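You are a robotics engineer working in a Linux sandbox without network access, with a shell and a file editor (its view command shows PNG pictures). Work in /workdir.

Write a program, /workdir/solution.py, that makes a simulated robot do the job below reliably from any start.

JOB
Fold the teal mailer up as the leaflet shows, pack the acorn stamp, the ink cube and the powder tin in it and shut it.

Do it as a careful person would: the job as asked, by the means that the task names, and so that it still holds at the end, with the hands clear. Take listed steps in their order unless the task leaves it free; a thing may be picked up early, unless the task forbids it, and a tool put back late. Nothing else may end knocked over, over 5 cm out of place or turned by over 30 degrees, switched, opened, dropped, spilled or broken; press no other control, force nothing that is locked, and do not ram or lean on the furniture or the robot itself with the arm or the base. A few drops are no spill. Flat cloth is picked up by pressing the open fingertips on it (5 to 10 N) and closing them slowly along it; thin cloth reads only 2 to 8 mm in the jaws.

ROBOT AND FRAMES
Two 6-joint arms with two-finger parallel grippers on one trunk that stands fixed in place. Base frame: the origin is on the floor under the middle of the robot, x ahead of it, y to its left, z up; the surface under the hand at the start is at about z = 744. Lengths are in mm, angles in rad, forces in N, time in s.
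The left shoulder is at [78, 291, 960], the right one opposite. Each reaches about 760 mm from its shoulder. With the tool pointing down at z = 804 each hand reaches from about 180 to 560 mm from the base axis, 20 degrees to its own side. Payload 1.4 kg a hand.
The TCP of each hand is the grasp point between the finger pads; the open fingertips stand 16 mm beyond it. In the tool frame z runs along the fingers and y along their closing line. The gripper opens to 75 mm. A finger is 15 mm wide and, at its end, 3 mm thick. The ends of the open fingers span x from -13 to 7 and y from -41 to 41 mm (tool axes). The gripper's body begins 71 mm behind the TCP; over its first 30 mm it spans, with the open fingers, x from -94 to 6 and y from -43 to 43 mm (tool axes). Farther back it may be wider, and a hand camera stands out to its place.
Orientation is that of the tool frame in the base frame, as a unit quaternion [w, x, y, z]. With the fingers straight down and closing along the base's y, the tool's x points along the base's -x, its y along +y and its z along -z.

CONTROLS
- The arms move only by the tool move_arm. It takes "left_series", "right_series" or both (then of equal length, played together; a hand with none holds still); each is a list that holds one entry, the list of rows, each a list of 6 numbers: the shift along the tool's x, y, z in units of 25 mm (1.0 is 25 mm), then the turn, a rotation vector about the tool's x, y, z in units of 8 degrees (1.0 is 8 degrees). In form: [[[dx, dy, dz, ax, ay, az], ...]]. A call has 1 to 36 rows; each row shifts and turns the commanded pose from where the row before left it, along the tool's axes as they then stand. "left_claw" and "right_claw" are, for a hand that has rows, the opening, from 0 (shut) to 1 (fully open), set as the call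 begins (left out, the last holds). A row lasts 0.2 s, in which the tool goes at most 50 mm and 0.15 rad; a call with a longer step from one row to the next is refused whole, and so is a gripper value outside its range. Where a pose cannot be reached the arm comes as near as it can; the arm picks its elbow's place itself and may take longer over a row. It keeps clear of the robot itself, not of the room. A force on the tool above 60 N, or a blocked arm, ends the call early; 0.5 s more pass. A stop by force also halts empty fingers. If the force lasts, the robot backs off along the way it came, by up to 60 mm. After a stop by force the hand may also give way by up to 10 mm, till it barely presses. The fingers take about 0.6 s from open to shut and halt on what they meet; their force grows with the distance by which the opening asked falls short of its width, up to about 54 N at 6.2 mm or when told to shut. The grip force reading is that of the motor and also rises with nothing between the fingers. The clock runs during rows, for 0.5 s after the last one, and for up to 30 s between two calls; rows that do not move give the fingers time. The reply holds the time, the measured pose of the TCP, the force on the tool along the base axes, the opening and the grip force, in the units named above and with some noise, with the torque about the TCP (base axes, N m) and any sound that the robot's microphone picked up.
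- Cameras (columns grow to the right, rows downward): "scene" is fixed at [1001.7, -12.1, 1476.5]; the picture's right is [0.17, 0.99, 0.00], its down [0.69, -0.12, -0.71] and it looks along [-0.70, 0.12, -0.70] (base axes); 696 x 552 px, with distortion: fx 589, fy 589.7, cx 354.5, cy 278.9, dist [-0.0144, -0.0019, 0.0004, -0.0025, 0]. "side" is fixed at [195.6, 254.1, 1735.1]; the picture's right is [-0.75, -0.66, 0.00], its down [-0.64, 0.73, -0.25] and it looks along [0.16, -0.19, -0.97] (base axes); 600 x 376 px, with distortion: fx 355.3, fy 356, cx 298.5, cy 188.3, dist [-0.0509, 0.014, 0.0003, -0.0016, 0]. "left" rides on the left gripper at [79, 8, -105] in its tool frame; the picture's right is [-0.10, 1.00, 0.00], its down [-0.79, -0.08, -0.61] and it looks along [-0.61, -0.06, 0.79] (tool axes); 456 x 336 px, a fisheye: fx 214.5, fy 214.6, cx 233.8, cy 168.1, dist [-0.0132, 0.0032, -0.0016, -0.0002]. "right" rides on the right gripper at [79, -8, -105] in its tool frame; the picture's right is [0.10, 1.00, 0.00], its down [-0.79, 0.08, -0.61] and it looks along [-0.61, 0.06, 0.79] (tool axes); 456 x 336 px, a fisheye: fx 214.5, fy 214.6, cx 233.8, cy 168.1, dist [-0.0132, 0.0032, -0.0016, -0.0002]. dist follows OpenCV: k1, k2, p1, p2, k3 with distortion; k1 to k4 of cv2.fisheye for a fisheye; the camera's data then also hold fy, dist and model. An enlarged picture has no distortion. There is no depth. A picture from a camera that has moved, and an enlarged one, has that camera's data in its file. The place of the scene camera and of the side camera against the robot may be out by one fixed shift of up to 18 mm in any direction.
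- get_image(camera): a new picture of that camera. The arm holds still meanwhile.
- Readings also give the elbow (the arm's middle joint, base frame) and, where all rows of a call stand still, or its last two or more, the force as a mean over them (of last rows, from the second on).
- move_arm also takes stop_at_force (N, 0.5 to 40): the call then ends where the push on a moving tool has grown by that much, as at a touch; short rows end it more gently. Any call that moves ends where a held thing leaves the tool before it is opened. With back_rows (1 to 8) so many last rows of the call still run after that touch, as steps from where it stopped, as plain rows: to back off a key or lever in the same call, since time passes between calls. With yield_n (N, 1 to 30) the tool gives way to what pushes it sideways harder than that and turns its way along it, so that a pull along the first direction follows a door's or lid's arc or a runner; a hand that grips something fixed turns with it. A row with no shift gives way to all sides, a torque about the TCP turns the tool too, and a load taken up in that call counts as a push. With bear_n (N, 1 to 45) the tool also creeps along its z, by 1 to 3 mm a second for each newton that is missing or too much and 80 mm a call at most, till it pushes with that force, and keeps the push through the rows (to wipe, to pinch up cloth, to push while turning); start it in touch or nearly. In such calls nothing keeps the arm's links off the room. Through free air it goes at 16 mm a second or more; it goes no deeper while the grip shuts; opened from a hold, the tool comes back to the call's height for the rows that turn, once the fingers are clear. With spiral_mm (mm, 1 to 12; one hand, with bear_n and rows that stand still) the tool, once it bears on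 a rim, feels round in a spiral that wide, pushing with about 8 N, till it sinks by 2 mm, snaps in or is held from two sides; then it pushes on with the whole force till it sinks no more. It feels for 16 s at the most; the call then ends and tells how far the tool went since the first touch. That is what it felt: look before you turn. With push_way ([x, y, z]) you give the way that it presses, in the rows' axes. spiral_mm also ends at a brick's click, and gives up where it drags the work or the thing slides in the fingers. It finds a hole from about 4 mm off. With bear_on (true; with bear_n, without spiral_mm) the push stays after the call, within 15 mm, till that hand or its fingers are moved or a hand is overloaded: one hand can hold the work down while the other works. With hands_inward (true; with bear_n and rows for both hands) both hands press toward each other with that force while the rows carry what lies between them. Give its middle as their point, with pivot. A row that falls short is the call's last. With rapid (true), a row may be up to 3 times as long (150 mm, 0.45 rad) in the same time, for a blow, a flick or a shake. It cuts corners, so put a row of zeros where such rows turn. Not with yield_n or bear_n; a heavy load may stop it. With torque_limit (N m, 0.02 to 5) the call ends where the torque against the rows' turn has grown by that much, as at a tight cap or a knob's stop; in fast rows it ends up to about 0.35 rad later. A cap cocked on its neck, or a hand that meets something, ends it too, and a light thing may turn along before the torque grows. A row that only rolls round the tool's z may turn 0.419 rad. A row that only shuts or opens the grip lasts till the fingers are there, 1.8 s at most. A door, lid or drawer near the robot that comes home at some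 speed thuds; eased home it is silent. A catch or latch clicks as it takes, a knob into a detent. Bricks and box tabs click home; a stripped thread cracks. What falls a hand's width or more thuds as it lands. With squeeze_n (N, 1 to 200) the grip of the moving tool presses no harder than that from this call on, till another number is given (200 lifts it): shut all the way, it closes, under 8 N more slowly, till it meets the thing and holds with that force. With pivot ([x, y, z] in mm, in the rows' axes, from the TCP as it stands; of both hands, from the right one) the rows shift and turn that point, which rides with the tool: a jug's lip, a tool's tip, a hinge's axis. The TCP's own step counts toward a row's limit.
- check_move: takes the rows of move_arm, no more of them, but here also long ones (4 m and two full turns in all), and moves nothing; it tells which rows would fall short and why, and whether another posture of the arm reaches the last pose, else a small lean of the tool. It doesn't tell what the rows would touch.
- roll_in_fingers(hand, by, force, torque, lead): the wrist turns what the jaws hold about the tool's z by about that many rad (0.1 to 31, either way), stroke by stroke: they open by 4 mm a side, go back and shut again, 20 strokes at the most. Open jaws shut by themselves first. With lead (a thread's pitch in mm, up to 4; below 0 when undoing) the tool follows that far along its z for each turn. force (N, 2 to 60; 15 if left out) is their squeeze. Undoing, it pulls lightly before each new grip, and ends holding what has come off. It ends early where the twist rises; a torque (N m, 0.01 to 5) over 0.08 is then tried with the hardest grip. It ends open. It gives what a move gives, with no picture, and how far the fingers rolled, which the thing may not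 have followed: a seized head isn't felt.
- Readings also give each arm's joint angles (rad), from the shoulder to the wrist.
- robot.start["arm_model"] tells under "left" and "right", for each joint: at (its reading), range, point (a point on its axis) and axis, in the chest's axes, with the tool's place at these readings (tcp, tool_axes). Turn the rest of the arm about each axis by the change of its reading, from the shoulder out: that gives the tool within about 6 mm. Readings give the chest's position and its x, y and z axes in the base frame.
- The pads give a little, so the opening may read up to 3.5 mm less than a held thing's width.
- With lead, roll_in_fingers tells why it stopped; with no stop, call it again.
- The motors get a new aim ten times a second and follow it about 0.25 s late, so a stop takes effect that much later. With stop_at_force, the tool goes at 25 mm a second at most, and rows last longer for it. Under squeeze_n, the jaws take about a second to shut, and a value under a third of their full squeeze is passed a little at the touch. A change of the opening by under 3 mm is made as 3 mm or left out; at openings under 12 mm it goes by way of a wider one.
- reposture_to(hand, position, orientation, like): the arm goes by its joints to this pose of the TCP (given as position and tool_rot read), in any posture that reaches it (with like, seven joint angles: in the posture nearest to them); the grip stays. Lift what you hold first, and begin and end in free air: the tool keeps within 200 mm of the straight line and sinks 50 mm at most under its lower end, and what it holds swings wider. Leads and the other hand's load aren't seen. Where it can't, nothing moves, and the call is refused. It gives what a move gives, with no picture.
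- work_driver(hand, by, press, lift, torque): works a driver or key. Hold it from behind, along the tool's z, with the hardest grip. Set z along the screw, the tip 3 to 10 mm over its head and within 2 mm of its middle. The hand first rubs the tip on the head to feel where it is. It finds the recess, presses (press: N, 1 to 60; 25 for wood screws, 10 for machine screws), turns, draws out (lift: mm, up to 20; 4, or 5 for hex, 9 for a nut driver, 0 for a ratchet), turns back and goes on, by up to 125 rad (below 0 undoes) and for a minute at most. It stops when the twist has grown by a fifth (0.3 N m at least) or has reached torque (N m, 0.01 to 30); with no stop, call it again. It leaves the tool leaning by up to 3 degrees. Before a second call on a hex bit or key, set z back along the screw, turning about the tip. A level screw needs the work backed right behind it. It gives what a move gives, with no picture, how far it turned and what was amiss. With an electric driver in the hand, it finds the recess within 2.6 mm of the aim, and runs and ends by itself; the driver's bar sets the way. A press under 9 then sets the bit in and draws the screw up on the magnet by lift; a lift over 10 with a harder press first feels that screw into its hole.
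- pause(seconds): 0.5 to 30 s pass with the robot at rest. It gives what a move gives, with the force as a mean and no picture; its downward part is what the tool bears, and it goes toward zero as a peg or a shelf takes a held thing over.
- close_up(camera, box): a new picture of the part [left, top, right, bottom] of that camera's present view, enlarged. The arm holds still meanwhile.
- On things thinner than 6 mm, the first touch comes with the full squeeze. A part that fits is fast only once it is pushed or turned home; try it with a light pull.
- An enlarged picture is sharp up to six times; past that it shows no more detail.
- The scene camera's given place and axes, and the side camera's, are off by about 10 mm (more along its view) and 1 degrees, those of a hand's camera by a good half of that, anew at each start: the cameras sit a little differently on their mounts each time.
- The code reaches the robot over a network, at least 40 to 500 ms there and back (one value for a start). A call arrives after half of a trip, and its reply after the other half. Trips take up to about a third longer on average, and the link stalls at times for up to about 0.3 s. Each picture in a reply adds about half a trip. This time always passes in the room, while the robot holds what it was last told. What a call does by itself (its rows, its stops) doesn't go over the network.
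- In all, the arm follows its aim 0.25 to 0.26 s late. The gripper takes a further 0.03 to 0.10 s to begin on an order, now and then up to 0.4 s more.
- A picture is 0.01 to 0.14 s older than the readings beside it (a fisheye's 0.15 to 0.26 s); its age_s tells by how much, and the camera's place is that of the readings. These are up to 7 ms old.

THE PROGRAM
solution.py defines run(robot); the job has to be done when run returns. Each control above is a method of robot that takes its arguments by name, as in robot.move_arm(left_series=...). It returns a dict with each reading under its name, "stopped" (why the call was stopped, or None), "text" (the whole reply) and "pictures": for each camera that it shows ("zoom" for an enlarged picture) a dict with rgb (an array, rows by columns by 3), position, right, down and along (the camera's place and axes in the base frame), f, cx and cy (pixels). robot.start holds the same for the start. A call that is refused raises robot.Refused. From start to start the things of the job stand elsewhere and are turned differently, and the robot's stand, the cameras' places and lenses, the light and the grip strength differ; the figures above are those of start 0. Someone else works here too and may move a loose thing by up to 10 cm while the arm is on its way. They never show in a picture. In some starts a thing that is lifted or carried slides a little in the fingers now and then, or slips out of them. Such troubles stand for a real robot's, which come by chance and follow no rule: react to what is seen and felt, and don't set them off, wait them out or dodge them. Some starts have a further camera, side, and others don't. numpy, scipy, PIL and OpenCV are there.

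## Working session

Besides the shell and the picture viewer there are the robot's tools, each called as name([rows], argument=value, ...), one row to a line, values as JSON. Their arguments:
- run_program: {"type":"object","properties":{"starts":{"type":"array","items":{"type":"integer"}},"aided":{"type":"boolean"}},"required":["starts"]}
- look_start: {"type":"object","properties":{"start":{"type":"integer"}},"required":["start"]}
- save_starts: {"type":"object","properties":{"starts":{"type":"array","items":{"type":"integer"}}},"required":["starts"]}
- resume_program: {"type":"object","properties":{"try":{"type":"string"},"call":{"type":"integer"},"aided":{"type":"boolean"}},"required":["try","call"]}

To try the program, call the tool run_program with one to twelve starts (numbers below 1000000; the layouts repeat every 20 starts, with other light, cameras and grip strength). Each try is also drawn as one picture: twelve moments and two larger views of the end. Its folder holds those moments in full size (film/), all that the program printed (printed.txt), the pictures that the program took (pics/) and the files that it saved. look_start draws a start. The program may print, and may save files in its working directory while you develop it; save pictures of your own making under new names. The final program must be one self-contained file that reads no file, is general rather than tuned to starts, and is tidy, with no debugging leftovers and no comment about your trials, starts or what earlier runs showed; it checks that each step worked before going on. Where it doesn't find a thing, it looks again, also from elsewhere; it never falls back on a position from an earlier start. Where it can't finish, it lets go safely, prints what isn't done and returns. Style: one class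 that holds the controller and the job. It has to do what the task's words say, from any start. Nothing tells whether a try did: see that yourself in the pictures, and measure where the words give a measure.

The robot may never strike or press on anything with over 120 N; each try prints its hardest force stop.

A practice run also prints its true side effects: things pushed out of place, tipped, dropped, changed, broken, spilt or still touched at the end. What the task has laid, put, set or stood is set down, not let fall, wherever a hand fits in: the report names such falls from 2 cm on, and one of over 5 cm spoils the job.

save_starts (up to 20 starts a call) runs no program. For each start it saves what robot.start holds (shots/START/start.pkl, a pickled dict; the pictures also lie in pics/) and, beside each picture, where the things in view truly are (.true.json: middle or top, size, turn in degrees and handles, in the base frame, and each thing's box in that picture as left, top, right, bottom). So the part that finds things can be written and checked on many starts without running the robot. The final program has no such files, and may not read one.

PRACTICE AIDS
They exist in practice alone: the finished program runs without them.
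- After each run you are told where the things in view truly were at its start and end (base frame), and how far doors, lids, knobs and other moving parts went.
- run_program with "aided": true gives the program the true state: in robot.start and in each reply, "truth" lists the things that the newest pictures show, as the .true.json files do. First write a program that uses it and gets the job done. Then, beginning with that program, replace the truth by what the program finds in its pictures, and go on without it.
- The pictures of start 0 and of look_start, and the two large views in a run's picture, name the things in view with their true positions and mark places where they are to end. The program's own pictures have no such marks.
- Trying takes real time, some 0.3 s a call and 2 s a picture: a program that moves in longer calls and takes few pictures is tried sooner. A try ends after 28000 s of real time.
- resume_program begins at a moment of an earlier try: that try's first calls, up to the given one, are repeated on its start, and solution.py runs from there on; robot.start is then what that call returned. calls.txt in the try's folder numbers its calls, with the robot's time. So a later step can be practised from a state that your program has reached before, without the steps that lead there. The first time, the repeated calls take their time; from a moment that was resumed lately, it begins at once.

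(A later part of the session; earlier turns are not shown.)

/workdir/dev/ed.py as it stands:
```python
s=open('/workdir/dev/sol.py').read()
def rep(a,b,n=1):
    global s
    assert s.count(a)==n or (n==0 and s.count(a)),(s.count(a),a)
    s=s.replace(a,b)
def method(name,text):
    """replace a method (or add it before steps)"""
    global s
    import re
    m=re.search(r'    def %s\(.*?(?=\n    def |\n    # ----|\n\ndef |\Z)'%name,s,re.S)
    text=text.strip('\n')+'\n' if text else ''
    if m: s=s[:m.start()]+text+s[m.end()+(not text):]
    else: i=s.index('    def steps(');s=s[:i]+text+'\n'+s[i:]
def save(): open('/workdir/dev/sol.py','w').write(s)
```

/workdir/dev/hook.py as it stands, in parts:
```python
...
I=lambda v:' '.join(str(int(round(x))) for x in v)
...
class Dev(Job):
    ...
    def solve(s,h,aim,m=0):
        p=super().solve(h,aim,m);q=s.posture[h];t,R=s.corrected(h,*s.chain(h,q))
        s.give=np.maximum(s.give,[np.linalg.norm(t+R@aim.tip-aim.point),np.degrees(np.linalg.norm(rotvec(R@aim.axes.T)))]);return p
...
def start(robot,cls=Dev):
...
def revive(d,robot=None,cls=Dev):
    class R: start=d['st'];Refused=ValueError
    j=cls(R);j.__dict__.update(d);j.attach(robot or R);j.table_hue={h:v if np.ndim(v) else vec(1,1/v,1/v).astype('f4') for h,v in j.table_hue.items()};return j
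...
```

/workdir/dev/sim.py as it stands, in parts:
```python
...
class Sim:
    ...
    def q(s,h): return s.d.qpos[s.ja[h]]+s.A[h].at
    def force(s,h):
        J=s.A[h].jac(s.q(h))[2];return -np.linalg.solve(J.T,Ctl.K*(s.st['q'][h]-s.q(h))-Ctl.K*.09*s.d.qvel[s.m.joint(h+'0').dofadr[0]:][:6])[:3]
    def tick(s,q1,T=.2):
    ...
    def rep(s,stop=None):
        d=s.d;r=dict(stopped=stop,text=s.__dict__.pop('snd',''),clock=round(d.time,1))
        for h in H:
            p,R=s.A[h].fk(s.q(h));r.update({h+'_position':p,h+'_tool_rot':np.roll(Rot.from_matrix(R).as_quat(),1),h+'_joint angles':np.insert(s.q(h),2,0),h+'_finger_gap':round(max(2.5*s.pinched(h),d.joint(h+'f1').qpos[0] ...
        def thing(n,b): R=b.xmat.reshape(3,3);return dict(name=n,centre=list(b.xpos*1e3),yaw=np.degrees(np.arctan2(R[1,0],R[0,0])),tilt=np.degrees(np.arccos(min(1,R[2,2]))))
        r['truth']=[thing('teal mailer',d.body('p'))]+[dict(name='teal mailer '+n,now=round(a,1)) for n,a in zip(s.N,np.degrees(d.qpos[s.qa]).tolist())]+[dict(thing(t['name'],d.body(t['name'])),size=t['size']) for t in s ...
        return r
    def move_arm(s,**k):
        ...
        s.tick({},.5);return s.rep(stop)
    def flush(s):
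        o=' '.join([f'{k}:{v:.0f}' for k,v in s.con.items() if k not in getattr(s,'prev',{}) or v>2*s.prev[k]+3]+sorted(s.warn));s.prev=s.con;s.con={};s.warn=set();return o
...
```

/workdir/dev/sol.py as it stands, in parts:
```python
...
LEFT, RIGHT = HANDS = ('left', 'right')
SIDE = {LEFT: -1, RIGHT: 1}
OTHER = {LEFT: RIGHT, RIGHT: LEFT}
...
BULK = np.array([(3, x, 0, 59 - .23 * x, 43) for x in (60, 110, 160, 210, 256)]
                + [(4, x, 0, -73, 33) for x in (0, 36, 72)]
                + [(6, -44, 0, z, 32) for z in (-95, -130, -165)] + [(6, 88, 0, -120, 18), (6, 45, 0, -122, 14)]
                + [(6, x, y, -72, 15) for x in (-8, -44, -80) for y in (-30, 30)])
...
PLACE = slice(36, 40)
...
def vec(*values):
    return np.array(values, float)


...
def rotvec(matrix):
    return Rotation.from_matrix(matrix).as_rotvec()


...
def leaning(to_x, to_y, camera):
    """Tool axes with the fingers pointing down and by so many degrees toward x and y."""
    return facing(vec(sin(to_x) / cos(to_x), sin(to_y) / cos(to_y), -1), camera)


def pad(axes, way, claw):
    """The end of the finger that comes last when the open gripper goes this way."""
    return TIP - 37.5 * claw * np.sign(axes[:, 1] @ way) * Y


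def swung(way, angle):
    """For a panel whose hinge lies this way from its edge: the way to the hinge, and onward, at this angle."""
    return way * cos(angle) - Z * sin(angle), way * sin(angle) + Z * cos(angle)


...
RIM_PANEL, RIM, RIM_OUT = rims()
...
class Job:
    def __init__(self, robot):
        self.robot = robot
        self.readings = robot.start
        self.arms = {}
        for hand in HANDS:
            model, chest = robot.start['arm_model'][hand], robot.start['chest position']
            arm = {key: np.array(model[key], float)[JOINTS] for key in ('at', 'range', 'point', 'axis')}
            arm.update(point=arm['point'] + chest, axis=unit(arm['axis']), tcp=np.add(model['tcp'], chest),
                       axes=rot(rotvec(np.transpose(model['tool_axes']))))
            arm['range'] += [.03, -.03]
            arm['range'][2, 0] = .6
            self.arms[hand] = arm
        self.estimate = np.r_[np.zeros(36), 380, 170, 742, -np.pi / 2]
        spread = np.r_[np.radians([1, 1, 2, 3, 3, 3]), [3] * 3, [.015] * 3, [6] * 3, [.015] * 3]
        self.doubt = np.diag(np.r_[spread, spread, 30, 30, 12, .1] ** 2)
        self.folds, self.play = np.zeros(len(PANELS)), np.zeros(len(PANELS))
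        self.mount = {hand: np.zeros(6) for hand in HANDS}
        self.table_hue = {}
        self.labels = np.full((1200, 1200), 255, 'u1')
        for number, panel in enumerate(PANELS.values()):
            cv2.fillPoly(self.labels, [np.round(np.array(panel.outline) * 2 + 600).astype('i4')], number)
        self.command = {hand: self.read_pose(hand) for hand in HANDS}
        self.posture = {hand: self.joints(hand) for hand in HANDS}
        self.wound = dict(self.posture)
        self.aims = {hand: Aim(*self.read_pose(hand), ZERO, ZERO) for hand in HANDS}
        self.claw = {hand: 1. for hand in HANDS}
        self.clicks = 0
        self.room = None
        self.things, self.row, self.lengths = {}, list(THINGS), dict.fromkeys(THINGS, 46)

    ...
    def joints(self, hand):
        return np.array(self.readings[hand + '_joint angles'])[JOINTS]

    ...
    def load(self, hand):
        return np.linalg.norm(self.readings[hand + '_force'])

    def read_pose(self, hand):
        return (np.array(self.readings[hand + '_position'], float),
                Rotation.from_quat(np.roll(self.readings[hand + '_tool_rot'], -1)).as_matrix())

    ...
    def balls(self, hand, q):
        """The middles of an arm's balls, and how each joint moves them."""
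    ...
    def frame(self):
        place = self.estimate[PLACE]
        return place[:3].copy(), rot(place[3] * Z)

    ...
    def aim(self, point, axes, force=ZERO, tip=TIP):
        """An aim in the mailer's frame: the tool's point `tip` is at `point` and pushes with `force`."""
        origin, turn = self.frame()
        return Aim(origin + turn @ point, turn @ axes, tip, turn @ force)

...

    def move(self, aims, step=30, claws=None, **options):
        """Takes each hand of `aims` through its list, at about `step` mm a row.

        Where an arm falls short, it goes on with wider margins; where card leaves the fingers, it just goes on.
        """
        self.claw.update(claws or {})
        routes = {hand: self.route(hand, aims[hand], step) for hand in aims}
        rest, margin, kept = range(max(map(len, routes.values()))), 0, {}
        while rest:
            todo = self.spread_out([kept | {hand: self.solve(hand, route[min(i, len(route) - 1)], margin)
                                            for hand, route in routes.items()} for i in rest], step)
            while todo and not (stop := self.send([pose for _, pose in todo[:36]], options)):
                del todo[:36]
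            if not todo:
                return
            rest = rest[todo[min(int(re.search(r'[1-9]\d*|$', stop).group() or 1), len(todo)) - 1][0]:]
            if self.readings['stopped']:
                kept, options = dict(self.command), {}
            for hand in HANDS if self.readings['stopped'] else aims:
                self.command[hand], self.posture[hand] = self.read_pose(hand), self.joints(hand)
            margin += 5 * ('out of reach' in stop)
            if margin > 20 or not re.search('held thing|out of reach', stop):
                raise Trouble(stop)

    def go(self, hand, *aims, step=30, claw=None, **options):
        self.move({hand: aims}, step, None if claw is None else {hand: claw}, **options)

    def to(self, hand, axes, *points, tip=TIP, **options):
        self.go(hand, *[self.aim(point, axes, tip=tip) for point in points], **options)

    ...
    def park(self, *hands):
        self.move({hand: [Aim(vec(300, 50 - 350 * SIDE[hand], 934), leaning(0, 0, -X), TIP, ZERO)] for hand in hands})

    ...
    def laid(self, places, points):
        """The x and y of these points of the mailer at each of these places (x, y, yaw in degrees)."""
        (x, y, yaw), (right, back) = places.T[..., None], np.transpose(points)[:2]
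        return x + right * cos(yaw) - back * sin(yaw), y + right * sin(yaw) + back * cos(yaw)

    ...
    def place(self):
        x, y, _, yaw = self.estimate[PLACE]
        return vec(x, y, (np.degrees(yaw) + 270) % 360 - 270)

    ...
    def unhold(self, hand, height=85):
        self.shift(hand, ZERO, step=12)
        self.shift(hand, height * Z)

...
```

```bash
cd /workdir/dev && cat > exp.py <<'E'
from hook import *
def run(robot):
    j=start(robot);j.estimate[PLACE]=[380,100,j.z0,-np.pi/2];j.quiet=True
    def err(h,tag):
        (p,r),(c,cr)=j.read_pose(h),j.command[h];print(tag,h,np.round(p-c,1),np.round(np.degrees(rotvec(r@cr.T)),1),I(j.readings[h+'_force']),j.readings['clock'])
    def tour(tag):
        for p in((200,0,150),(100,60,60),(250,-40,50)): j.to(RIGHT,leaning(-20,0,-Y),p);err(RIGHT,tag)
    def sync(h,pose):
        p,r=pose
        try: j.readings=robot.reposture_to(hand=h,position=p.tolist(),orientation=np.roll(Rotation.from_matrix(r).as_quat(),1).tolist(),like=list(j.readings[h+'_joint angles']));j.command[h]=pose;print(j.readings['text'][:200].replace('\n','|'),j.readings['stopped'])
        except robot.Refused as e: print('REFUSED',e)
    def stop():
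        j.readings=robot.move_arm(left_series=[[[.2,0,0,0,0,0]]*5+[[-.2,0,0,0,0,0]]*5],stop_at_force=.5);print(j.readings['stopped'])
        for h in HANDS: j.command[h]=j.read_pose(h)
    def press():
        ax=leaning(-35,8,X);j.to(RIGHT,ax,(25,0,50),claw=0);j.go(RIGHT,*[j.aim((25,0,5),ax,-f*Z) for f in(0,15,35)],step=10);err(RIGHT,'pressed')
    j.park(LEFT);tour('fresh');print(sorted(j.readings.keys()-{'truth'}))
    print(robot.check_move(right_series=[[[0,0,0,0,0,0]]])['text']);print(robot.check_move(right_series=[[[0,0,0,0,0,22]]])['text'])
    press();stop();sync(RIGHT,j.read_pose(RIGHT));err(RIGHT,'synced');j.unhold(RIGHT);tour('after contact sync')
    press();stop();j.unhold(RIGHT);tour('stale');sync(RIGHT,j.command[RIGHT]);err(RIGHT,'synced');tour('after free sync')
E
```

```text
(no output)
```

run_program(starts=[61], aided=true)

```text
start 61: the program ran to its end; ended at 61 s after 27 calls; force stops 0; side effects: none; picture: runs/072_start61/film.png
truly, at the start (base frame, mm): teal mailer middle [273.0, 65.0, 748.0], turned -84.0 degrees; acorn stamp middle [418.0, -196.0, 765.0], turned 77.0 degrees; teal mailer inside top [277.0, 65.0, 750.0], turned -84.0 degrees; ink cube middle [488.0, -216.0, 764.0], turned 63.0 degrees; powder tin middle [555.0, -246.0, 763.0], turned 81.0 degrees; teal mailer front wall middle [191.0, 57.0, 748.0], turned to 0.0 degrees (shut 90.0, open 0.0); teal mailer right outer wall middle [285.0, -60.0, 748.0], turned to -0.0 degrees (shut 90.0, open 0.0); teal mailer back wall middle [356.0, 73.0, 748.0], turned to -0.0 degrees (shut 90.0, open 0.0); teal mailer right front ear middle [203.0, -59.0, 748.0], turned to -0.0 degrees (shut 90.0, open 0.0); teal mailer right back ear middle [366.0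, -43.0, 748.0], turned to 0.0 degrees (shut 90.0, open 0.0); teal mailer right wall top middle [288.0, -92.0, 748.0], turned to 0.0 degrees (shut 90.0, open 0.0); teal mailer right inner wall middle [291.0, -123.0, 748.0], turned to 0.0 degrees (shut 90.0, open 0.0); teal mailer left outer wall middle [261.0, 189.0, 748.0], turned to -0.0 degrees (shut 90.0, open 0.0); teal mailer left front ear middle [181.0, 172.0, 748.0], turned to -0.0 degrees (shut 90.0, open 0.0); teal mailer lid middle [437.0, 81.0, 748.0], turned to -0.0 degrees (shut 90.0, open 0.0); teal mailer left back ear middle [343.0, 188.0, 748.0], turned to 0.0 degrees (shut 90.0, open 0.0)
truly, at the end (base frame, mm): teal mailer middle [273.0, 65.0, 749.0], turned -84.0 degrees; acorn stamp middle [418.0, -196.0, 765.0], turned 77.0 degrees; teal mailer inside top [277.0, 65.0, 750.0], turned -84.0 degrees; ink cube middle [488.0, -216.0, 764.0], turned 63.0 degrees; powder tin middle [555.0, -246.0, 763.0], turned 81.0 degrees; teal mailer right inner wall middle [291.0, -123.0, 749.0], turned to -0.0 degrees (shut 90.0, open 0.0); teal mailer right wall top middle [288.0, -92.0, 749.0], turned to -0.0 degrees (shut 90.0, open 0.0); teal mailer right outer wall middle [285.0, -60.0, 749.0], turned to 0.0 degrees (shut 90.0, open 0.0); teal mailer right back ear middle [366.0, -43.0, 749.0], turned to 0.0 degrees (shut 90.0, open 0.0); stamp set parts board middle [487.0, -219.0, 751.0], turned 71.0 degrees; teal mailer right front ear middle [203.0, -59.0, 749.0], turned to 0.0 degrees (shut 90.0, open 0.0); teal mailer right lid wing middle [448.0, -24.0, 749.0], turned to 0.0 degrees (shut 90.0, open 0.0); teal mailer back wall middle [356.0, 73.0, 748.0], turned to 0.0 degrees (shut 90.0, open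 0.0); teal mailer left inner wall middle [255.0, 253.0, 749.0], turned to -0.0 degrees (shut 90.0, open 0.0); teal mailer lid middle [437.0, 81.0, 749.0], turned to 0.0 degrees (shut 90.0, open 0.0); teal mailer front wall middle [191.0, 57.0, 749.0], turned to 0.0 degrees (shut 90.0, open 0.0)
truly, parts that move: teal mailer front wall turns from 90 (shut) to 0 (open) degrees: 0 at the start, 0 to 0 on the way, 0 at the end; teal mailer right outer wall turns from 90 (shut) to 0 (open) degrees: -0 at the start, -0 to -0 on the way, 0 at the end; teal mailer back wall turns from 90 (shut) to 0 (open) degrees: -0 at the start, -0 to -0 on the way, 0 at the end; teal mailer right front ear turns from 90 (shut) to 0 (open) degrees: -0 at the start, -0 to -0 on the way, 0 at the end; teal mailer right back ear turns from 90 (shut) to 0 (open) degrees: 0 at the start, 0 to 0 on the way, 0 at the end; teal mailer right wall top turns from 90 (shut) to 0 (open) degrees: 0 at the start, 0 to 0 on the way, -0 at the end; teal mailer right inner wall turns from 90 (shut) to 0 (open) degrees: 0 at the start, 0 to 0 on the way, -0 at the end; teal mailer left outer wall turns from 90 (shut) to 0 (open) degrees: -0 at the start, -0 to -0 on the way, 0 at the end
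after free sync right [-1.9  0.5 -0.4] [0.  0.1 0. ] -6 -4 0 58.4
after free sync right [ 1.3  0.8 -0.8] [-0.3  0.  -0.2] 2 0 0 60.7
```

```bash
cd /workdir/dev && cut -c1-420 ../runs/072_start61/out.txt
```

```text
fresh right [ 1.3 -0.9  1.5] [-0.2  0.1  0. ] -4 -2 0 7.7
fresh right [0.  0.1 1. ] [0.1 0.1 0.1] -1 0 0 9.5
fresh right [ 1.5  0.9 -1.3] [-0.3  0.1 -0.2] 1 0 0 11.8
['chest axes', 'chest position', 'clock', 'left_elbow', 'left_finger_force', 'left_finger_gap', 'left_force', 'left_ft_torque', 'left_joint angles', 'left_position', 'left_tool_rot', 'pictures', "right joints allow a turn about the tool's z of", 'right_elbow', 'right_finger_force', 'right_finger_gap', 'right_force', 'right_ft_torque', 'right_joint angles', 'right_position', 'right_tool_rot', 'stopped', 'text']
every row is in reach
right hand would fall short: row 1 (row 1: joint 6 at its end (1 is at the shoulder); short by 2.0 mm and 1.204 rad; no clear posture reaches the last pose from here)
pressed right [37.5 45.8 24.1] [10.9 -8.1  1.6] -1 -1 26 20.2
stopped in row 2 (left hand): the force on the tool changed by as much as was asked; the commanded pose now lies on the row's line, as far along as the tool got
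clock: 22.7|left_position: [299.1, 399.4, 947.6]|left_tool_rot: [-0.001, -0.003, 1.0, 0.0]|left_force: [-2.4, -0.7, -0.6]|left_ft_torque: [0.05, -0.02, 0.02]|left_finger_gap: 74.9|left_finger_force: 0 None
synced right [0.6 1.6 1.4] [ 0.3 -0.2  0.1] -1 -2 2 22.7
after contact sync right [ 0.   0.3 -0.6] [ 0.1 -0.2 -0. ] -3 0 -1 29.4
after contact sync right [-0.6  0.6 -0.5] [ 0.1  0.2 -0.2] -5 -2 1 31.3
after contact sync right [ 0.7  0.1 -0.2] [-0.2  0.1 -0.5] 3 0 -1 33.7
pressed right [35.1 45.  24.6] [10.5 -8.2  1.8] 0 0 25 41.4
stopped in row 2 (left hand): the force on the tool changed by as much as was asked; the commanded pose now lies on the row's line, as far along as the tool got
stale right [-3.8 -3.1 -0.7] [-3.   1.8 -0.5] 4 1 -1 49.5
stale right [ -8.  -10.5  -6.2] [-3.   2.3 -0.5] -6 -4 0 51.4
stale right [-7.4 -9.5  2.8] [-3.3  2.  -0.8] 4 0 -1 53.7
clock: 54.8|left_position: [298.7, 399.9, 947.4]|left_tool_rot: [-0.002, -0.002, 1.0, 0.0]|left_force: [-0.9, -0.5, -0.7]|left_ft_torque: [0.0, 0.0, -0.01]|left_finger_gap: 74.9|left_finger_force: 0.1 None
synced right [ 0.2 -0.4  1.1] [-0.3  0.1 -0.3] 0 0 1 54.8
after free sync right [ 0.3 -0.5 -0.7] [ 0.  -0.2  0.1] -2 -1 -2 56.5
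after free sync right [-1.9  0.5 -0.4] [0.  0.1 0. ] -6 -4 0 58.4
after free sync right [ 1.3  0.8 -0.8] [-0.3  0.  -0.2] 2 0 0 60.7
```

```bash
cd /workdir/dev && printf 'from hook import *\ndef run(robot): play(start(robot))\n' > exp.py && python - <<'E'
from ed import *
rep("""            for hand in HANDS if self.readings['stopped'] else aims:
                self.command[hand], self.posture[hand] = self.read_pose(hand), self.joints(hand)
""","""            for hand in HANDS if self.readings['stopped'] else aims:
                self.anchor(hand)
""")
rep("""        self.claw.update(claws or {})
""","""        self.claw.update(claws or {})
        for hand in self.adrift & set(aims):
            if not self.aims[hand].force.any():
                self.anchor(hand)
""")
rep("""    def move(self, aims,""",'''    def anchor(self, hand):
        """Commands a hand to where it is, since rows count from a command that a stop leaves unknown."""
        self.command[hand], self.posture[hand] = self.read_pose(hand), self.joints(hand)
        position, orientation, like = (list(self.readings[hand + key]) for key in ('_position', '_tool_rot', '_joint angles'))
        self.adrift.add(hand)
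        with suppress(self.robot.Refused):
            self.readings = self.robot.reposture_to(hand=hand, position=position, orientation=orientation, like=like)
            self.adrift.remove(hand)

    def move(self, aims,''')
rep("        self.clicks = 0\n","        self.adrift = set()\n        self.clicks = 0\n")
save()
t=open('sim.py').read()
t=t.replace("    def flush(s):","    def reposture_to(s,hand,**k): s.st['q'][hand]=s.q(hand);s.st['P'][hand]=(np.array(k['position']),Rot.from_quat(np.roll(k['orientation'],-1)).as_matrix());s.tick({},.5);return s.rep()\n    def flush(s):")
open('sim.py','w').write(t)
E
grep -h 'STOP' ../runs/071_start64/out.txt | cut -c72-200 | sort | sed 's/short by.*//' | cut -d: -f2- | sort | uniq -c; sed -n '/^== 1 /,/TROUBLE/p' ../runs/071_start64/out.txt | grep -v 'find\|STOP' | tail -42 | cut -c1-120
```

```text
     21  the arm would meet the other arm; 
     10  the arm would meet the robot's body; 
      1 the robot's body); the commanded pose is now the measured one
      1 ts limit at 66 N (the readings are from after the stop); the commanded pose is now the measured one
 760#51 L 154 -10 -1 e 7 -21 1 F 7 -10 7 g0 | X=268 Y=192 yaw=-56
 760#52 L 153 -6 -1 e 8 -21 1 F 3 -9 7 g0 | Y=194
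 761#53 L 153 -8 -1 e 2 -2 1 F 2 -2 7 g0 | 
 799#54 L 153 -8 107 e 1 -2 -1 F 1 0 -2 g0 | 
 801 look16 L 0.96  d -5 4 0 -2 tip 8 7 0
 785#56 R 429 -242 187 e 1 1 0 F 1 1 1 g0 | 
 793#57 L -135 126 58 e 0 0 0 F 0 0 1 g0 | 
 794 look17 L 0.96  d 0 0 0 0 tip -1 -1 0
 795#59 L -134 127 7 e 0 1 1 F -1 0 1 g0 | 
 796#60 L -98 130 0 e -9 -4 2 F -5 -4 5 g0 | X=276 Y=189 yaw=-59
 760#61 L -91 132 0 e -10 -5 2 F -6 -4 4 g0 | X=278
 760#62 L -87 134 0 e -8 -4 2 F -5 -2 4 g0 | X=280 yaw=-61
 761#63 L -89 134 -1 e 0 0 1 F -1 0 10 g0 | 
 799#64 L -89 133 109 e -1 -1 1 F 0 0 -2 g0 | 
 801 look18 L 0.96  d 1 -4 0 -1 tip -6 0 0
   X=280 Y=188 Z=749 yaw=-61
== 2 raise the front wall, from call 66
 881#67 L -181 121 188 e -1 0 1 F 1 2 0 g0 | 
 884#68 R 80 100 90 e -1 0 0 F 2 -8 -1 g0 | 
 884 look19 R 0.87  d 6 1 -1 1 tip -3 -10 -1
 884#70 R 80 99 19 e -1 -1 1 F 2 -8 1 g0 | 
 884#71 R 86 87 -12 e 5 -13 -18 F -3 7 35 g0 | 
 846#72 L 24 -112 46 e -1 0 2 F -2 -1 0 g53 GIVE 1 10 | 
 847 look20 L 0.86  d -5 1 0 0 tip 3 5 0
 848#74 L 25 -117 7 e 0 0 0 F -3 0 1 g53 | 
 849#75 L 26 -109 0 e 1 3 1 F 3 -8 -1 g54 | 
 854#76 L 28 -81 46 e 3 24 1 F -3 0 1 g53 GIVE 1 10 | 
 858#77 L 28 -113 59 e 0 1 2 F 0 0 1 g53 GIVE 0 7 | 
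 846#80 L 24 -110 46 e -1 1 2 F 2 0 -1 g53 GIVE 2 13 | 
 847 look21 L 0.90  d -1 0 0 0 tip 0 1 0
 848#84 L 26 -116 5 e 1 2 -2 F -2 1 0 g53 GIVE 3 22 | 
 849#85 L 26 -108 -1 e 1 3 0 F 2 -6 4 g53 GIVE 0 5 | 
 854#86 L 27 -102 45 e 2 3 0 F 3 -6 -3 g54 GIVE 0 5 | bw=14 fw=5 Z=762 tilt=14
 854#91 L 27 5 151 e 2 18 1 F -2 -2 -1 g53 GIVE 3 14 | bw=0 fw=0 Z=749 tilt=0
 858#92 L 27 0 170 e -1 1 2 F -2 -1 -1 g53 | 
 892#93 L 24 -50 148 e -1 1 0 F 2 1 0 g53 | 
 895 look22 L 0.90  d 1 0 0 -1 tip 0 0 0
 896#98 L 23 -123 16 e -2 2 6 F -6 4 33 g52 GIVE 5 37 | 
 897#99 L 25 -123 -5 e 0 0 19 F 8 -11 56 g52 GIVE 1 14 | 
 898#100 L 22 12 131 e -3 12 -1 F 1 1 0 g53 GIVE 1 11 | 
 904#101 L 20 10 128 e -5 4 -2 F 4 2 0 g0 | 
TROUBLE 101 the front wall isn't between the fingers
```

```bash
cd /workdir/dev && for s in 60 61 67 68 69; do echo "-- $s"; sed -n '/^== 2 /,$p' ../runs/071_start$s/out.txt | grep '^ 854' | cut -c5-100 | head -$([ $s = 61 -o $s = 60 ] && echo 5 || echo 14); done
```

```text
-- 60
#65 L -24 -103 44 e 1 2 -1 F 2 -7 -1 g54 | fw=6 bw=13 X=365 Z=759 tilt=14
#66 L -25 -15 149 e 0 -2 -2 F -3 -7 5 g53 | row=2 bw=62 low=2 X=391 Y=176 Z=794 tilt=62
#202 L -212 -6 15 e 3 0 -1 F -9 3 -1 g54 | low=3 lwt=5 liw=5
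#203 L -188 -5 49 e 2 1 -3 F -5 0 3 g52 | bw=83 low=0 lwt=23 liw=36
#254 R 211 -7 16 e -5 -1 0 F 7 0 -1 g53 | row=3 rwt=6 riw=6
-- 61
#64 L 25 -101 45 e 0 4 0 F -1 -6 -1 g53 | fw=5 bw=14 X=319 Y=126 Z=762 tilt=14
#65 L 23 -12 150 e -2 2 0 F -3 -8 5 g53 | row=2 bw=63 X=347 Y=130 Z=797 yaw=-84 tilt=63
#200 L -212 -6 16 e 3 0 -1 F -8 0 0 g53 | low=3 lwt=6 liw=5
#201 L -187 -5 51 e 3 1 -1 F -5 0 2 g52 | bw=85 low=0 lwt=42 liw=16
#253 R 216 -17 13 e 1 -11 -3 F 5 -1 -1 g53 | row=3 rwt=3 riw=3
-- 67
#78 L 22 -101 45 e -3 4 0 F 0 -5 -1 g53 | bw=14 fw=5 X=336 Y=179 Z=747 tilt=14
#79 L 22 -11 150 e -3 2 0 F -1 -6 5 g53 | bw=63 row=2 X=364 Y=189 Z=782 yaw=-74 tilt=63
#213 L -213 -6 15 e 2 0 -1 F -8 0 0 g53 | low=3 lwt=5 liw=5
#214 L -188 -6 51 e 2 0 -2 F -5 -2 3 g53 | low=0 lwt=21 liw=38
#260 R 214 -8 16 e -1 -2 -1 F 7 1 -1 g53 | row=3 rwt=5 riw=4
#261 R 172 -1 49 e -18 5 -3 F 3 -5 0 g52 | row=0 rwt=1 X=395 Y=145
#267 R 211 -6 16 e -4 0 0 F 6 -1 0 g53 | rwt=8 riw=6
#268 R 182 -5 49 e -8 1 -3 F 4 -7 2 g52 | row=10 rwt=35 riw=16
-- 68
#73 L 23 -101 46 e -2 4 1 F -1 -6 -1 g53 | fw=5 bw=14 X=416 Y=218 Z=761 tilt=15
#74 L 27 -4 150 e 2 9 0 F -1 -5 3 g52 | row=2 bw=64 X=446 Y=222 Z=797 yaw=-85 tilt=65
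#208 L -212 -6 15 e 4 0 -1 F -7 0 -1 g53 | low=3 lwt=5 liw=5
#209 L -187 -5 50 e 3 1 -2 F -6 -1 3 g53 | low=0 lwt=35 bw=79 liw=23 llw=4
#255 R 211 -5 16 e -4 1 -1 F 7 0 0 g53 | riw=4 rwt=5 row=3
#256 R 169 0 48 e -20 6 -4 F 1 -3 1 g52 | rwt=0 row=1 X=383 Y=225 yaw=-80
#262 R 211 -7 15 e -4 -1 -1 F 7 -1 -2 g53 | riw=4 rwt=5 row=4
#263 R 181 -4 48 e -9 2 -4 F 7 -6 0 g53 | riw=13 rwt=47
#269 R 211 -7 17 e -4 -1 0 F 7 -1 0 g53 | rwt=15
#270 R 171 -3 47 e -18 3 -5 F 2 -1 0 g52 | X=386 Y=227 yaw=-78
#276 R 206 -7 17 e -9 -1 1 F 5 5 3 g53 | riw=4 rwt=23
#297 R 210 -6 18 e -6 0 2 F 8 -3 2 g53 | riw=3 rwt=21
#298 R 179 -6 48 e -11 0 -4 F 4 -5 0 g53 | riw=12 rwt=50 row=5
#304 R 201 -6 17 e -15 0 0 F 5 -2 1 g53 | riw=4 rwt=32
-- 69
#96 L -25 -100 44 e 0 5 0 F 0 -6 -1 g53 | fw=5 bw=14 X=398 Y=248 Z=754 tilt=14
#97 L -23 -6 148 e 2 7 -2 F 0 -7 2 g53 | bw=64 X=427 Z=790 tilt=64
#233 L -212 -6 13 e 4 0 -4 F -9 3 -1 g53 | low=3 lwt=4 liw=4
#234 L -189 -5 48 e 1 1 -4 F -4 -3 3 g53 | low=0 lwt=36 liw=18 bw=74
```

```bash
cd /workdir/dev && for s in 60 61 67 68 69; do grep -B1 '^== 8 ' ../runs/071_start$s/out.txt | head -1; done; W=120 ./o 071_start69 7 11 | head -44; grep 'place' ../runs/071_start69/out.txt
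```

```text
   rfe=88 fw=87 rbe=84 bw=85 l=-26 lfe=87 lbe=83 X=373 Y=176 Z=746 yaw=-81
   fw=91 bw=87 rfe=89 rbe=83 lfe=88 l=-26 lbe=83 X=367 Y=120 Z=748 yaw=-85
   bw=84 rbe=84 fw=87 rfe=88 l=-26 lbe=84 lfe=84 X=392 Y=142 Z=734 yaw=-83
   fw=90 lfe=88 rfe=89 bw=89 rbe=86 lbe=85 l=-27 X=381 Y=223 Z=748 yaw=-82
   fw=87 lfe=87 rfe=87 bw=87 lbe=85 rbe=85 l=-26 X=369 Y=204 Z=741 yaw=-89
== 7 square the walls, from call 218
 1020#220 L -73 -58 40 F -1 -6 0 g0 | fw=92
 1021#221 L -199 1 78 F -1 2 0 g0 GIVE 0 8 | fw=87
 1025 look50 L 0.92  d 2 1 0 0 tip 2 -1 0 rbe=89(85)
 1027#225 L -76 59 27 F -4 8 -1 g0 | bw=92
 1028#226 L -188 60 77 F 1 -1 0 g0 GIVE 0 14 | bw=87
   fw=87 lfe=87 rfe=87 bw=87 lbe=85 rbe=85 l=-26 X=369 Y=204 Z=741 yaw=-89
== 8 raise the left side, from call 227
 847 look51 L 0.93  d 0 -2 0 -1 tip -2 -2 0 f=82(87) rbe=89(85)
 854#233 L -212 -6 13 F -9 3 -1 g53 | low=3 lwt=4 liw=4
 854#234 L -189 -5 48 F -4 -3 3 g53 | low=0 lwt=36 liw=18 bw=74
 858#235 L -199 -4 59 F -1 4 -2 g52 | lwt=13 liw=4
 1049#237 L -177 -4 32 F -3 1 0 g46 | low=7 lwt=34 liw=15
 1056#238 L -170 -8 38 F -1 3 0 g2 | low=10 lwt=40
 1059#239 L -138 -8 41 F -8 -8 3 g2 | low=12 lwt=94 liw=8 llw=11
 1060#240 L -85 -6 89 F -3 -3 -12 g2 | lfe=90 low=90 lwt=17 liw=2 lbe=91
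 1061#241 L -137 -6 77 F 1 1 -3 g2 | lfe=87 low=50 lwt=35 liw=4 lbe=85
 1062#242 L -138 -7 77 F 0 0 1 g37 | low=42
   fw=87 lfe=87 rfe=87 low=42 lwt=35 liw=4 bw=74 lbe=85 rbe=85 llw=11 l=-26 X=368 Y=205 Z=741 yaw=-88
== 9 crease the left side, from call 244
 1073#246 L -122 -15 11 F -4 -1 5 g0 | lfe=104 low=0 lwt=157 liw=12 bw=77 lbe=103
 1074#247 L -159 -8 72 F 2 -1 -1 g0 | lfe=87 low=26 lwt=82 liw=6 lbe=85
 1078#249 L -97 -8 43 F -8 -1 2 g0 | fw=85 lfe=100 low=91 lwt=74 lbe=104
 1079#250 L -135 -7 20 F 2 -2 2 g0 | lfe=87 low=44 lbe=85
   fw=85 lfe=87 rfe=87 low=44 lwt=74 liw=6 bw=77 lbe=85 rbe=85 llw=11 l=-26 X=368 Y=205 Z=741 yaw=-88
== 10 roll the left side, from call 252
 1090#254 L -127 -4 26 F -2 3 0 g56 | low=66 lwt=91
 1090#255 L -114 -3 34 F -2 2 -1 g53 | lwt=94 lbe=88
 1090#256 L -101 -2 37 F -4 4 0 g54 | low=83 lwt=84 lbe=99
 1090#257 L -97 -2 36 F -5 0 11 g48 | lfe=141 low=93 lwt=68 liw=31 bw=80 lbe=120
 1090#258 L -94 -7 37 F -11 -5 37 g43 | lwt=60 liw=44 lbe=114
 1090#259 L -90 -8 38 F -15 -9 55 g39 | lfe=136 lwt=43 liw=66
  STOP 260 stopped in row 1 (left hand): the force on the tool passed its limit at 85 N (the readings are from after the
 1090#260 L -85 -3 46 F -6 -2 26 g49 | lfe=138 lwt=53 liw=53 lbe=107 Y=200
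TROUBLE 260 stopped in row 1 (left hand): the force on the tool passed its limit at 85 N (the readings are from after th
 1402#262 L -72 -3 45 F -2 -2 11 g59 | fw=89 lfe=140 lwt=58 liw=50 lbe=99
 1404#263 L -81 -24 144 F 1 -1 -1 g59 | fw=87 lfe=87 lwt=69 liw=34 lbe=85
 1406#264 L -192 -60 191 F 2 -4 -1 g59 | low=52
 1402#265 R 17 5 4 F 3 -1 9 g10 | X=365
 1404#266 R 67 -10 134 F 1 -1 -2 g10 | X=358 Y=190
 1414 look53 L 0.68/0.68/0.68  d -10 -18 0 2 tip -18 15 0 f=81(87) lw=0(11) lbe=88(84) lo=0(52) lt=0(69) li=0(34) rbe=90
 1090#272 L -130 -10 21 F -1 1 -1 g56 | lwt=78 X=362 Y=172 yaw=-86
 1090#273 L -115 -9 30 F -1 1 -1 g53 | Y=168
 1090#274 L -99 -9 34 F 0 1 1 g53 | low=58 lbe=98 X=360 Y=160 yaw=-88
   place 406 279 -36 -> 390 250 -92 room [21.6]
   place 391 252 -92 -> 365 210 -92 room [24.]
```

```bash
cd /workdir/dev && cat col.py | head -20 | cut -c1-330; grep -h 'STOP' ../runs/071_start64/out.txt | head -11 | sed 's/left hand out of reach, approached as far as the arm can//' | cut -c1-150; STAY=1 ./s -p 280,188,-61 -t 2 | cut -c1-140 | tail -22; cat > /tmp/t.py <<'E'
import sys;sys.path.insert(0,'/workdir/dev')
from hook import *
f=sorted(glob.glob('/workdir/runs/071_start64/ck_*'))[1];j=revive(pickle.load(open(f,'rb')))
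im=np.dstack([np.clip(np.nan_to_num(j.room,posinf=25)*5,0,255).astype('u1')]*3).copy()
x,y=j.laid(j.place()[None],RIM);im[((x[0]-130)/2).astype(int).clip(0),((y[0]+300)/2).astype(int)]=(0,0,255)
im=im[::-1,::-1];s=cv2.imread('/workdir/shots/4/pics/000_scene.png');cv2.imwrite('/workdir/v/a.png',np.hstack([cv2.resize(im,None,fx=552/365,fy=552/365),s]))
E
python /tmp/t.py
```

```text
import numpy as np
# link, end a, end b, radius a, radius b
CAP=[(0,(0,0,0),(264,0,0),40,40),(1,(0,0,0),(60,0,45),42,42),(1,(60,0,45),(256,0,0),42,44),(2,(0,0,0),(45,0,-70),34,32),(2,(0,0,-72),(72,0,-74),30,33),
 (3,(-44,0,-165),(-44,0,-95),32,32),(3,(-80,-30,-72),(-80,30,-72),15,15),(3,(-8,-30,-72),(-8,30,-72),15,15),(3,(-44,-30,-74),(-44,30,-74),15,15),
 (3,(-20,0,-125),(88,0,-120),8,18),(3,(0,39,14),(-12,45,-55),4,18),(3,(0,-39,14),(-12,-45,-55),4,18),(3,(0,39,14),(-75,45,-60),4,15),(3,(0,-39,14),(-75,-45,-60),4,15)]
def spheres(F,n=9,gap=75):
    t=np.linspace(0,1,n)[:,None];P=[];r=[]
    for i,(l,a,b,ra,rb) in enumerate(CAP):
        o,R=F[l];x=np.array(a)*(1-t)+np.array(b)*t
        if i>=10: x[:,1]-=np.sign(x[:,1])*(75-gap)/2
        P.append(o+x@R.T);r.append(ra+(rb-ra)*t[:,0])
    return np.array(P),np.array(r)
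def pairs(a,b):
    d=np.linalg.norm(a[0][:,None,:,None]-b[0][None,:,None,:],axis=-1)-a[1][:,None,:,None]-b[1][None,:,None,:]
    return d.min((2,3))
if __name__=='__main__':
    import pickle,collections
    D,B,OK=pickle.load(open('/workdir/v/col.pkl','rb'));g=collections.defaultdict(list)
    for F in D:
        d=pairs(spheres(F['left']),spheres(F['right']));g[tuple(sorted(map(int,np.unravel_index(d.argmin(),d.shape))))].append(round(d.min()))
  STOP 78 : row 1 (row 1: the arm would meet the other arm; short by 5.0 mm and 0.07 rad)
  STOP 79 : row 1 (row 1: the arm would meet the other arm; short by 7.0 mm and 0.07 rad)
  STOP 82 : row 1 (row 1: the arm would meet the robot's body; short by 11.0 mm and 0.07 rad)
  STOP 83 : row 1 (row 1: the arm would meet the robot's body; short by 22.0 mm and 0.105 rad)
  STOP 87 : row 2 (row 2: the arm would meet the other arm; short by 3.0 mm and 0.052 rad)
  STOP 88 : row 1 (row 1: the arm would meet the other arm; short by 5.0 mm and 0.052 rad)
  STOP 89 : row 1 (row 1: the arm would meet the other arm; short by 4.0 mm and 0.035 rad)
  STOP 90 : row 1 (row 1: the arm would meet the other arm; short by 4.0 mm and 0.035 rad)
  STOP 95 : row 6 (row 6: the arm would meet the other arm; short by 11.0 mm and 0.07 rad)
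  STOP 96 : row 1 (row 1: the arm would meet the other arm; short by 13.0 mm and 0.07 rad)
  STOP 97 : row 3 (row 3: the arm would meet the other arm; short by 9.0 mm and 0.105 rad)
 862 L 24 -113 0 e -1 -1 1 F 2 -5 2 g53 GIVE 0 9 | bw=0 Z=737 tilt=0 {Lpad+/fw:8 Lpad-/fw:7 !PLATE}
 867 L 22 -106 45 e -3 -1 0 F 1 -9 0 g53 | bw=16 Y=195 Z=752 tilt=16 {!PLATE}
 867 L 22 -14 151 e -3 0 1 F -2 -7 6 g53 | fw=4 bw=64 X=309 Y=209 Z=786 tilt=64 {!ARM4-2}
 871 L 22 -17 161 e 0 1 -1 F 0 2 -1 g52 | fw=-1 bw=26 X=286 Y=198 Z=761 tilt=26
 910 L 24 -108 48 e -1 1 1 F -1 0 2 g52 |  {!PLATE}
 911 L 27 0 132 e 2 0 1 F -1 -5 1 g53 | fw=3 bw=69 X=313 Y=211 Z=788 tilt=69 {Lpad-/fw:4}
 917 L 27 6 131 e 2 0 0 F 2 -1 3 g2 | fw=8 Y=209 {Lpad-/fw:52 Lpad+/fw:50 Lfin-/fw:13 Lfin+/fw:11}
 920 L 26 -35 99 e 1 0 1 F 2 -1 4 g3 | fw=46 bw=38 X=291 Y=199 Z=771 tilt=39
 921 R 81 99 7 e 0 0 1 F 0 -6 1 g0 GIVE 0 5 | X=296 Y=202
 921 R 81 99 35 e 0 0 -1 F -1 2 -1 g0 GIVE 1 6 |  {!ARM4-2}
 922 GIVE 0 18 | 
 923 L 27 -49 32 e 2 5 1 F 1 1 1 g2 | fw=88 bw=27 X=288 Y=195 Z=738 tilt=1
   place 282 194 -63 -> 380 130 -84 room [99.]
 760 L 104 1 32 e -1 2 1 F -2 -1 2 g4 | X=382 Y=132 yaw=-84
 773 L 110 4 32 e 3 4 1 F 0 0 1 g4 | X=388 Y=129
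 774 L 108 3 32 e 3 4 1 F 0 1 1 g4 | X=386 {Lfin-/fw:15}
 926 L 26 -67 28 e 1 1 1 F 1 1 0 g4 | fw=61 X=381
 929 GIVE 0 13 | 
 931 L -197 -39 158 e 0 1 0 F 4 1 0 g38 | fw=59
   fw=59 bw=27 X=381 Y=129 Z=737 yaw=-83
OK to 2 call 37 clock 78.1 
real 9
```

View /workdir/v/a.png

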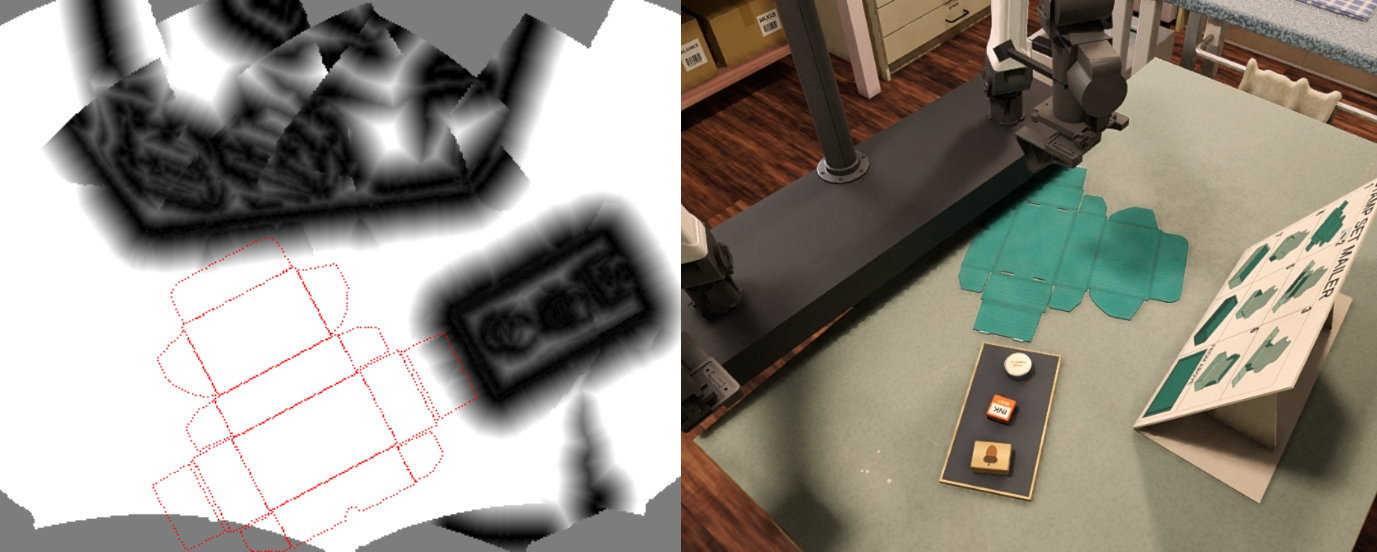

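```bash
cd /workdir/dev && cat > t_h.py <<'E'
from hook import *
f=sorted(glob.glob('/workdir/runs/071_start64/ck_*'))[1];j=revive(pickle.load(open(f,'rb')));j.estimate[:36]=0
def ik(h,aim):
    j.posture[h]=j.arms[h]['at'];j.wound[OTHER[h]]=j.arms[OTHER[h]]['at']+[SIDE[h]*0-1.5,0,0,0,0,0];j.give=np.zeros(2);j.solve(h,aim);j.give=np.zeros(2);j.solve(h,aim);return j.balls(h,j.wound[h])[0],j.give,j.balls(h,j.posture[h])[0]
for P in[(283,190,-61),(305,130,-76),(335,120,-84),(350,200,-68),(380,130,-84),(400,240,-90)]:
  j.estimate[PLACE]=[*P[:2],749,np.radians(P[2])];x=-25 if 232<j.aim((-25,-111,0),np.eye(3)).point[0]<300 else 25
  if P[0]>290: j.things={}
  ax=leaning(0,3,-X);L=[ik(LEFT,j.aim(vec(x,54,0)-165.5*swung(Y,t)[0],ax,7*swung(Y,t)[0],pad(ax,Y,.7))) for t in(0,15,40,66)];print(P,x,[I(l[1]) for l in L])
  for hx,tx,ty,cy in[(56,-45,-8,.6),(56,-55,-8,.6),(56,-55,-25,.6),(56,-45,-30,1),(56,-55,-35,1),(56,-55,-20,.2),(56,-60,-20,-1),(56,-62,-10,-9)]:
    ax=leaning(tx,ty,X+cy*Y);R,g,R0=ik(RIGHT,j.aim((x+hx,100,6),ax,vec(0,-2,-36)))
    print('  ',hx,tx,ty,cy,'give',I(g),'clear',I([(np.linalg.norm(l[0][:,None]-R,axis=2)-BULK[:,4]-BULK[:,4:]).min() for l in L]),'low',I([(R0[:,2]-BULK[:,4]).min()-749]),'twist',I(100*(j.wound[RIGHT]-j.posture[RIGHT])[3:]))
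E
python t_h.py
```

```text
(283, 190, -61) 25 ['0 0', '0 0', '0 0', '0 0']
   56 -45 -8 0.6 give 0 1 clear 30 9 18 33 low 31 twist 17 29 8
   56 -55 -8 0.6 give 0 8 clear 36 19 17 41 low 30 twist 18 30 10
   56 -55 -25 0.6 give 3 13 clear 21 14 39 46 low 25 twist 25 29 6
   56 -45 -30 1 give 3 16 clear 21 14 40 47 low 30 twist 26 31 7
   56 -55 -35 1 give 3 16 clear 24 19 43 53 low 10 twist 26 40 7
   56 -55 -20 0.2 give 4 14 clear 32 8 12 28 low 22 twist 0 27 4
   56 -60 -20 -1 give 4 16 clear 45 45 73 96 low 13 twist 25 35 -17
   56 -62 -10 -9 give 5 12 clear 54 47 63 91 low 17 twist -7 32 -6
(305, 130, -76) 25 ['0 0', '0 0', '0 0', '0 0']
   56 -45 -8 0.6 give 0 0 clear 42 38 14 29 low 30 twist 19 26 8
   56 -55 -8 0.6 give 0 8 clear 40 35 16 36 low 32 twist 23 26 10
   56 -55 -25 0.6 give 0 10 clear 59 51 17 32 low 23 twist 11 30 6
   56 -45 -30 1 give 1 2 clear 74 50 21 30 low 17 twist -9 34 19
   56 -55 -35 1 give 2 10 clear 64 56 26 42 low 26 twist -8 28 24
   56 -55 -20 0.2 give 0 10 clear 76 49 16 32 low 19 twist 7 29 -1
   56 -60 -20 -1 give 0 3 clear 85 66 54 77 low 17 twist -2 31 -11
   56 -62 -10 -9 give 0 7 clear 92 76 56 76 low 17 twist 2 31 -11
(335, 120, -84) 25 ['0 0', '0 0', '0 0', '0 0']
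   56 -45 -8 0.6 give 0 0 clear 41 40 22 35 low 30 twist 22 24 8
   56 -55 -8 0.6 give 0 9 clear 40 35 25 44 low 34 twist 26 23 10
   56 -55 -25 0.6 give 0 10 clear 56 50 29 37 low 24 twist 14 28 6
   56 -45 -30 1 give 0 2 clear 78 57 32 37 low 21 twist 2 30 8
   56 -55 -35 1 give 2 6 clear 70 61 35 46 low 4 twist 16 44 7
   56 -55 -20 0.2 give 0 10 clear 74 55 27 37 low 20 twist 9 28 -1
   56 -60 -20 -1 give 0 3 clear 96 82 66 80 low 17 twist 1 31 -11
   56 -62 -10 -9 give 0 7 clear 98 84 71 84 low 17 twist 5 31 -12
(350, 200, -68) -25 ['0 0', '0 0', '0 0', '0 0']
   56 -45 -8 0.6 give 4 7 clear 22 30 37 51 low 32 twist 14 22 12
   56 -55 -8 0.6 give 3 9 clear 47 57 77 80 low 33 twist 37 17 5
   56 -55 -25 0.6 give 3 20 clear 43 50 66 71 low 31 twist 30 12 3
   56 -45 -30 1 give 3 22 clear 23 30 38 51 low 35 twist 14 24 14
   56 -55 -35 1 give 5 22 clear 26 34 42 53 low 38 twist 14 26 15
   56 -55 -20 0.2 give 6 24 clear 2 7 13 38 low 30 twist 16 18 7
   56 -60 -20 -1 give 5 24 clear 53 61 83 94 low 23 twist 13 31 -7
   56 -62 -10 -9 give 6 22 clear 54 62 83 93 low 27 twist 13 32 -13
(380, 130, -84) -25 ['0 0', '0 0', '0 0', '0 0']
   56 -45 -8 0.6 give 0 0 clear 42 39 42 45 low 31 twist 24 22 8
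   56 -55 -8 0.6 give 0 10 clear 38 37 40 51 low 36 twist 28 21 10
   56 -55 -25 0.6 give 0 11 clear 51 44 48 48 low 25 twist 16 27 6
   56 -45 -30 1 give 3 8 clear 51 58 65 56 low 19 twist 27 34 7
   56 -55 -35 1 give 1 10 clear 65 61 65 67 low 25 twist 4 27 10
   56 -55 -20 0.2 give 4 0 clear 46 51 62 51 low -5 twist 28 45 4
   56 -60 -20 -1 give 3 5 clear 89 90 107 100 low 18 twist -6 31 -8
   56 -62 -10 -9 give 1 8 clear 91 92 108 102 low 18 twist 4 31 -11
(400, 240, -90) -25 ['0 0', '0 0', '0 0', '0 0']
   56 -45 -8 0.6 give 0 7 clear 56 72 62 74 low 34 twist 31 9 8
   56 -55 -8 0.6 give 0 9 clear 62 77 68 78 low 34 twist 31 10 9
   56 -55 -25 0.6 give 1 19 clear 55 72 62 73 low 33 twist 31 9 8
   56 -45 -30 1 give 4 20 clear 102 106 102 102 low 33 twist 42 4 4
   56 -55 -35 1 give 1 19 clear 72 85 77 84 low 35 twist 31 13 10
   56 -55 -20 0.2 give 2 26 clear 45 58 46 62 low 28 twist 31 4 4
   56 -60 -20 -1 give 1 20 clear 116 117 117 124 low 27 twist 31 18 -11
   56 -62 -10 -9 give 2 20 clear 103 118 118 122 low 27 twist 31 19 -13
```

```bash
cd /workdir/dev && python - <<'E'
t=open('t_h.py').read()
t=t[:t.index('for P in')]+'''
res={}
for P in[(283,190,-61),(305,130,-76),(335,120,-84),(350,200,-68),(380,130,-84),(400,240,-90)]:
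  j.estimate[PLACE]=[*P[:2],749,np.radians(P[2])];x=-25 if 232<j.aim((-25,-111,0),np.eye(3)).point[0]<300 else 25
  if P[0]>290: j.things={}
  ax=leaning(0,3,-X);L=[ik(LEFT,j.aim(vec(x,54,0)-165.5*swung(Y,t)[0],ax,7*swung(Y,t)[0],pad(ax,Y,.7))) for t in(0,15,28,40,66)];o,Q=j.frame()
  for c in[(tx,ty,cy) for tx in(-45,-52,-58) for ty in(-8,-20,-32) for cy in(.6,-.3,-.7,-1.5)]:
    ax=leaning(c[0],c[1],X+c[2]*Y);R,g,R0=ik(RIGHT,j.aim((x+56,100,6),ax,vec(0,-2,-34)));M=(R0-o)@Q
    res.setdefault(c,[]).append([min((np.linalg.norm(l[0][:,None]-R,axis=2)-BULK[:,4]-BULK[:,4:]).min() for l in L),(M[:,2]-BULK[:,4]).min(),((M[8:,1]-54)*sin(70)+M[8:,2]*cos(70)-BULK[8:,4]).min(),-g[0],-100*abs(j.wound[RIGHT]-j.posture[RIGHT]).max()])
for c,r in res.items():
    r=np.array(r)
    if r[:,0].min()>22 and r[:,2].min()>5: print(c,'clear',I(r[:,0]),'low',I(r[:,1]),'flap',I(r[:,2]),'give',I(-r[:,3]),'tw',I(-r[:,4]))
'''
open('t_h.py','w').write(t)
E
python t_h.py
```

```text
(no output)
```

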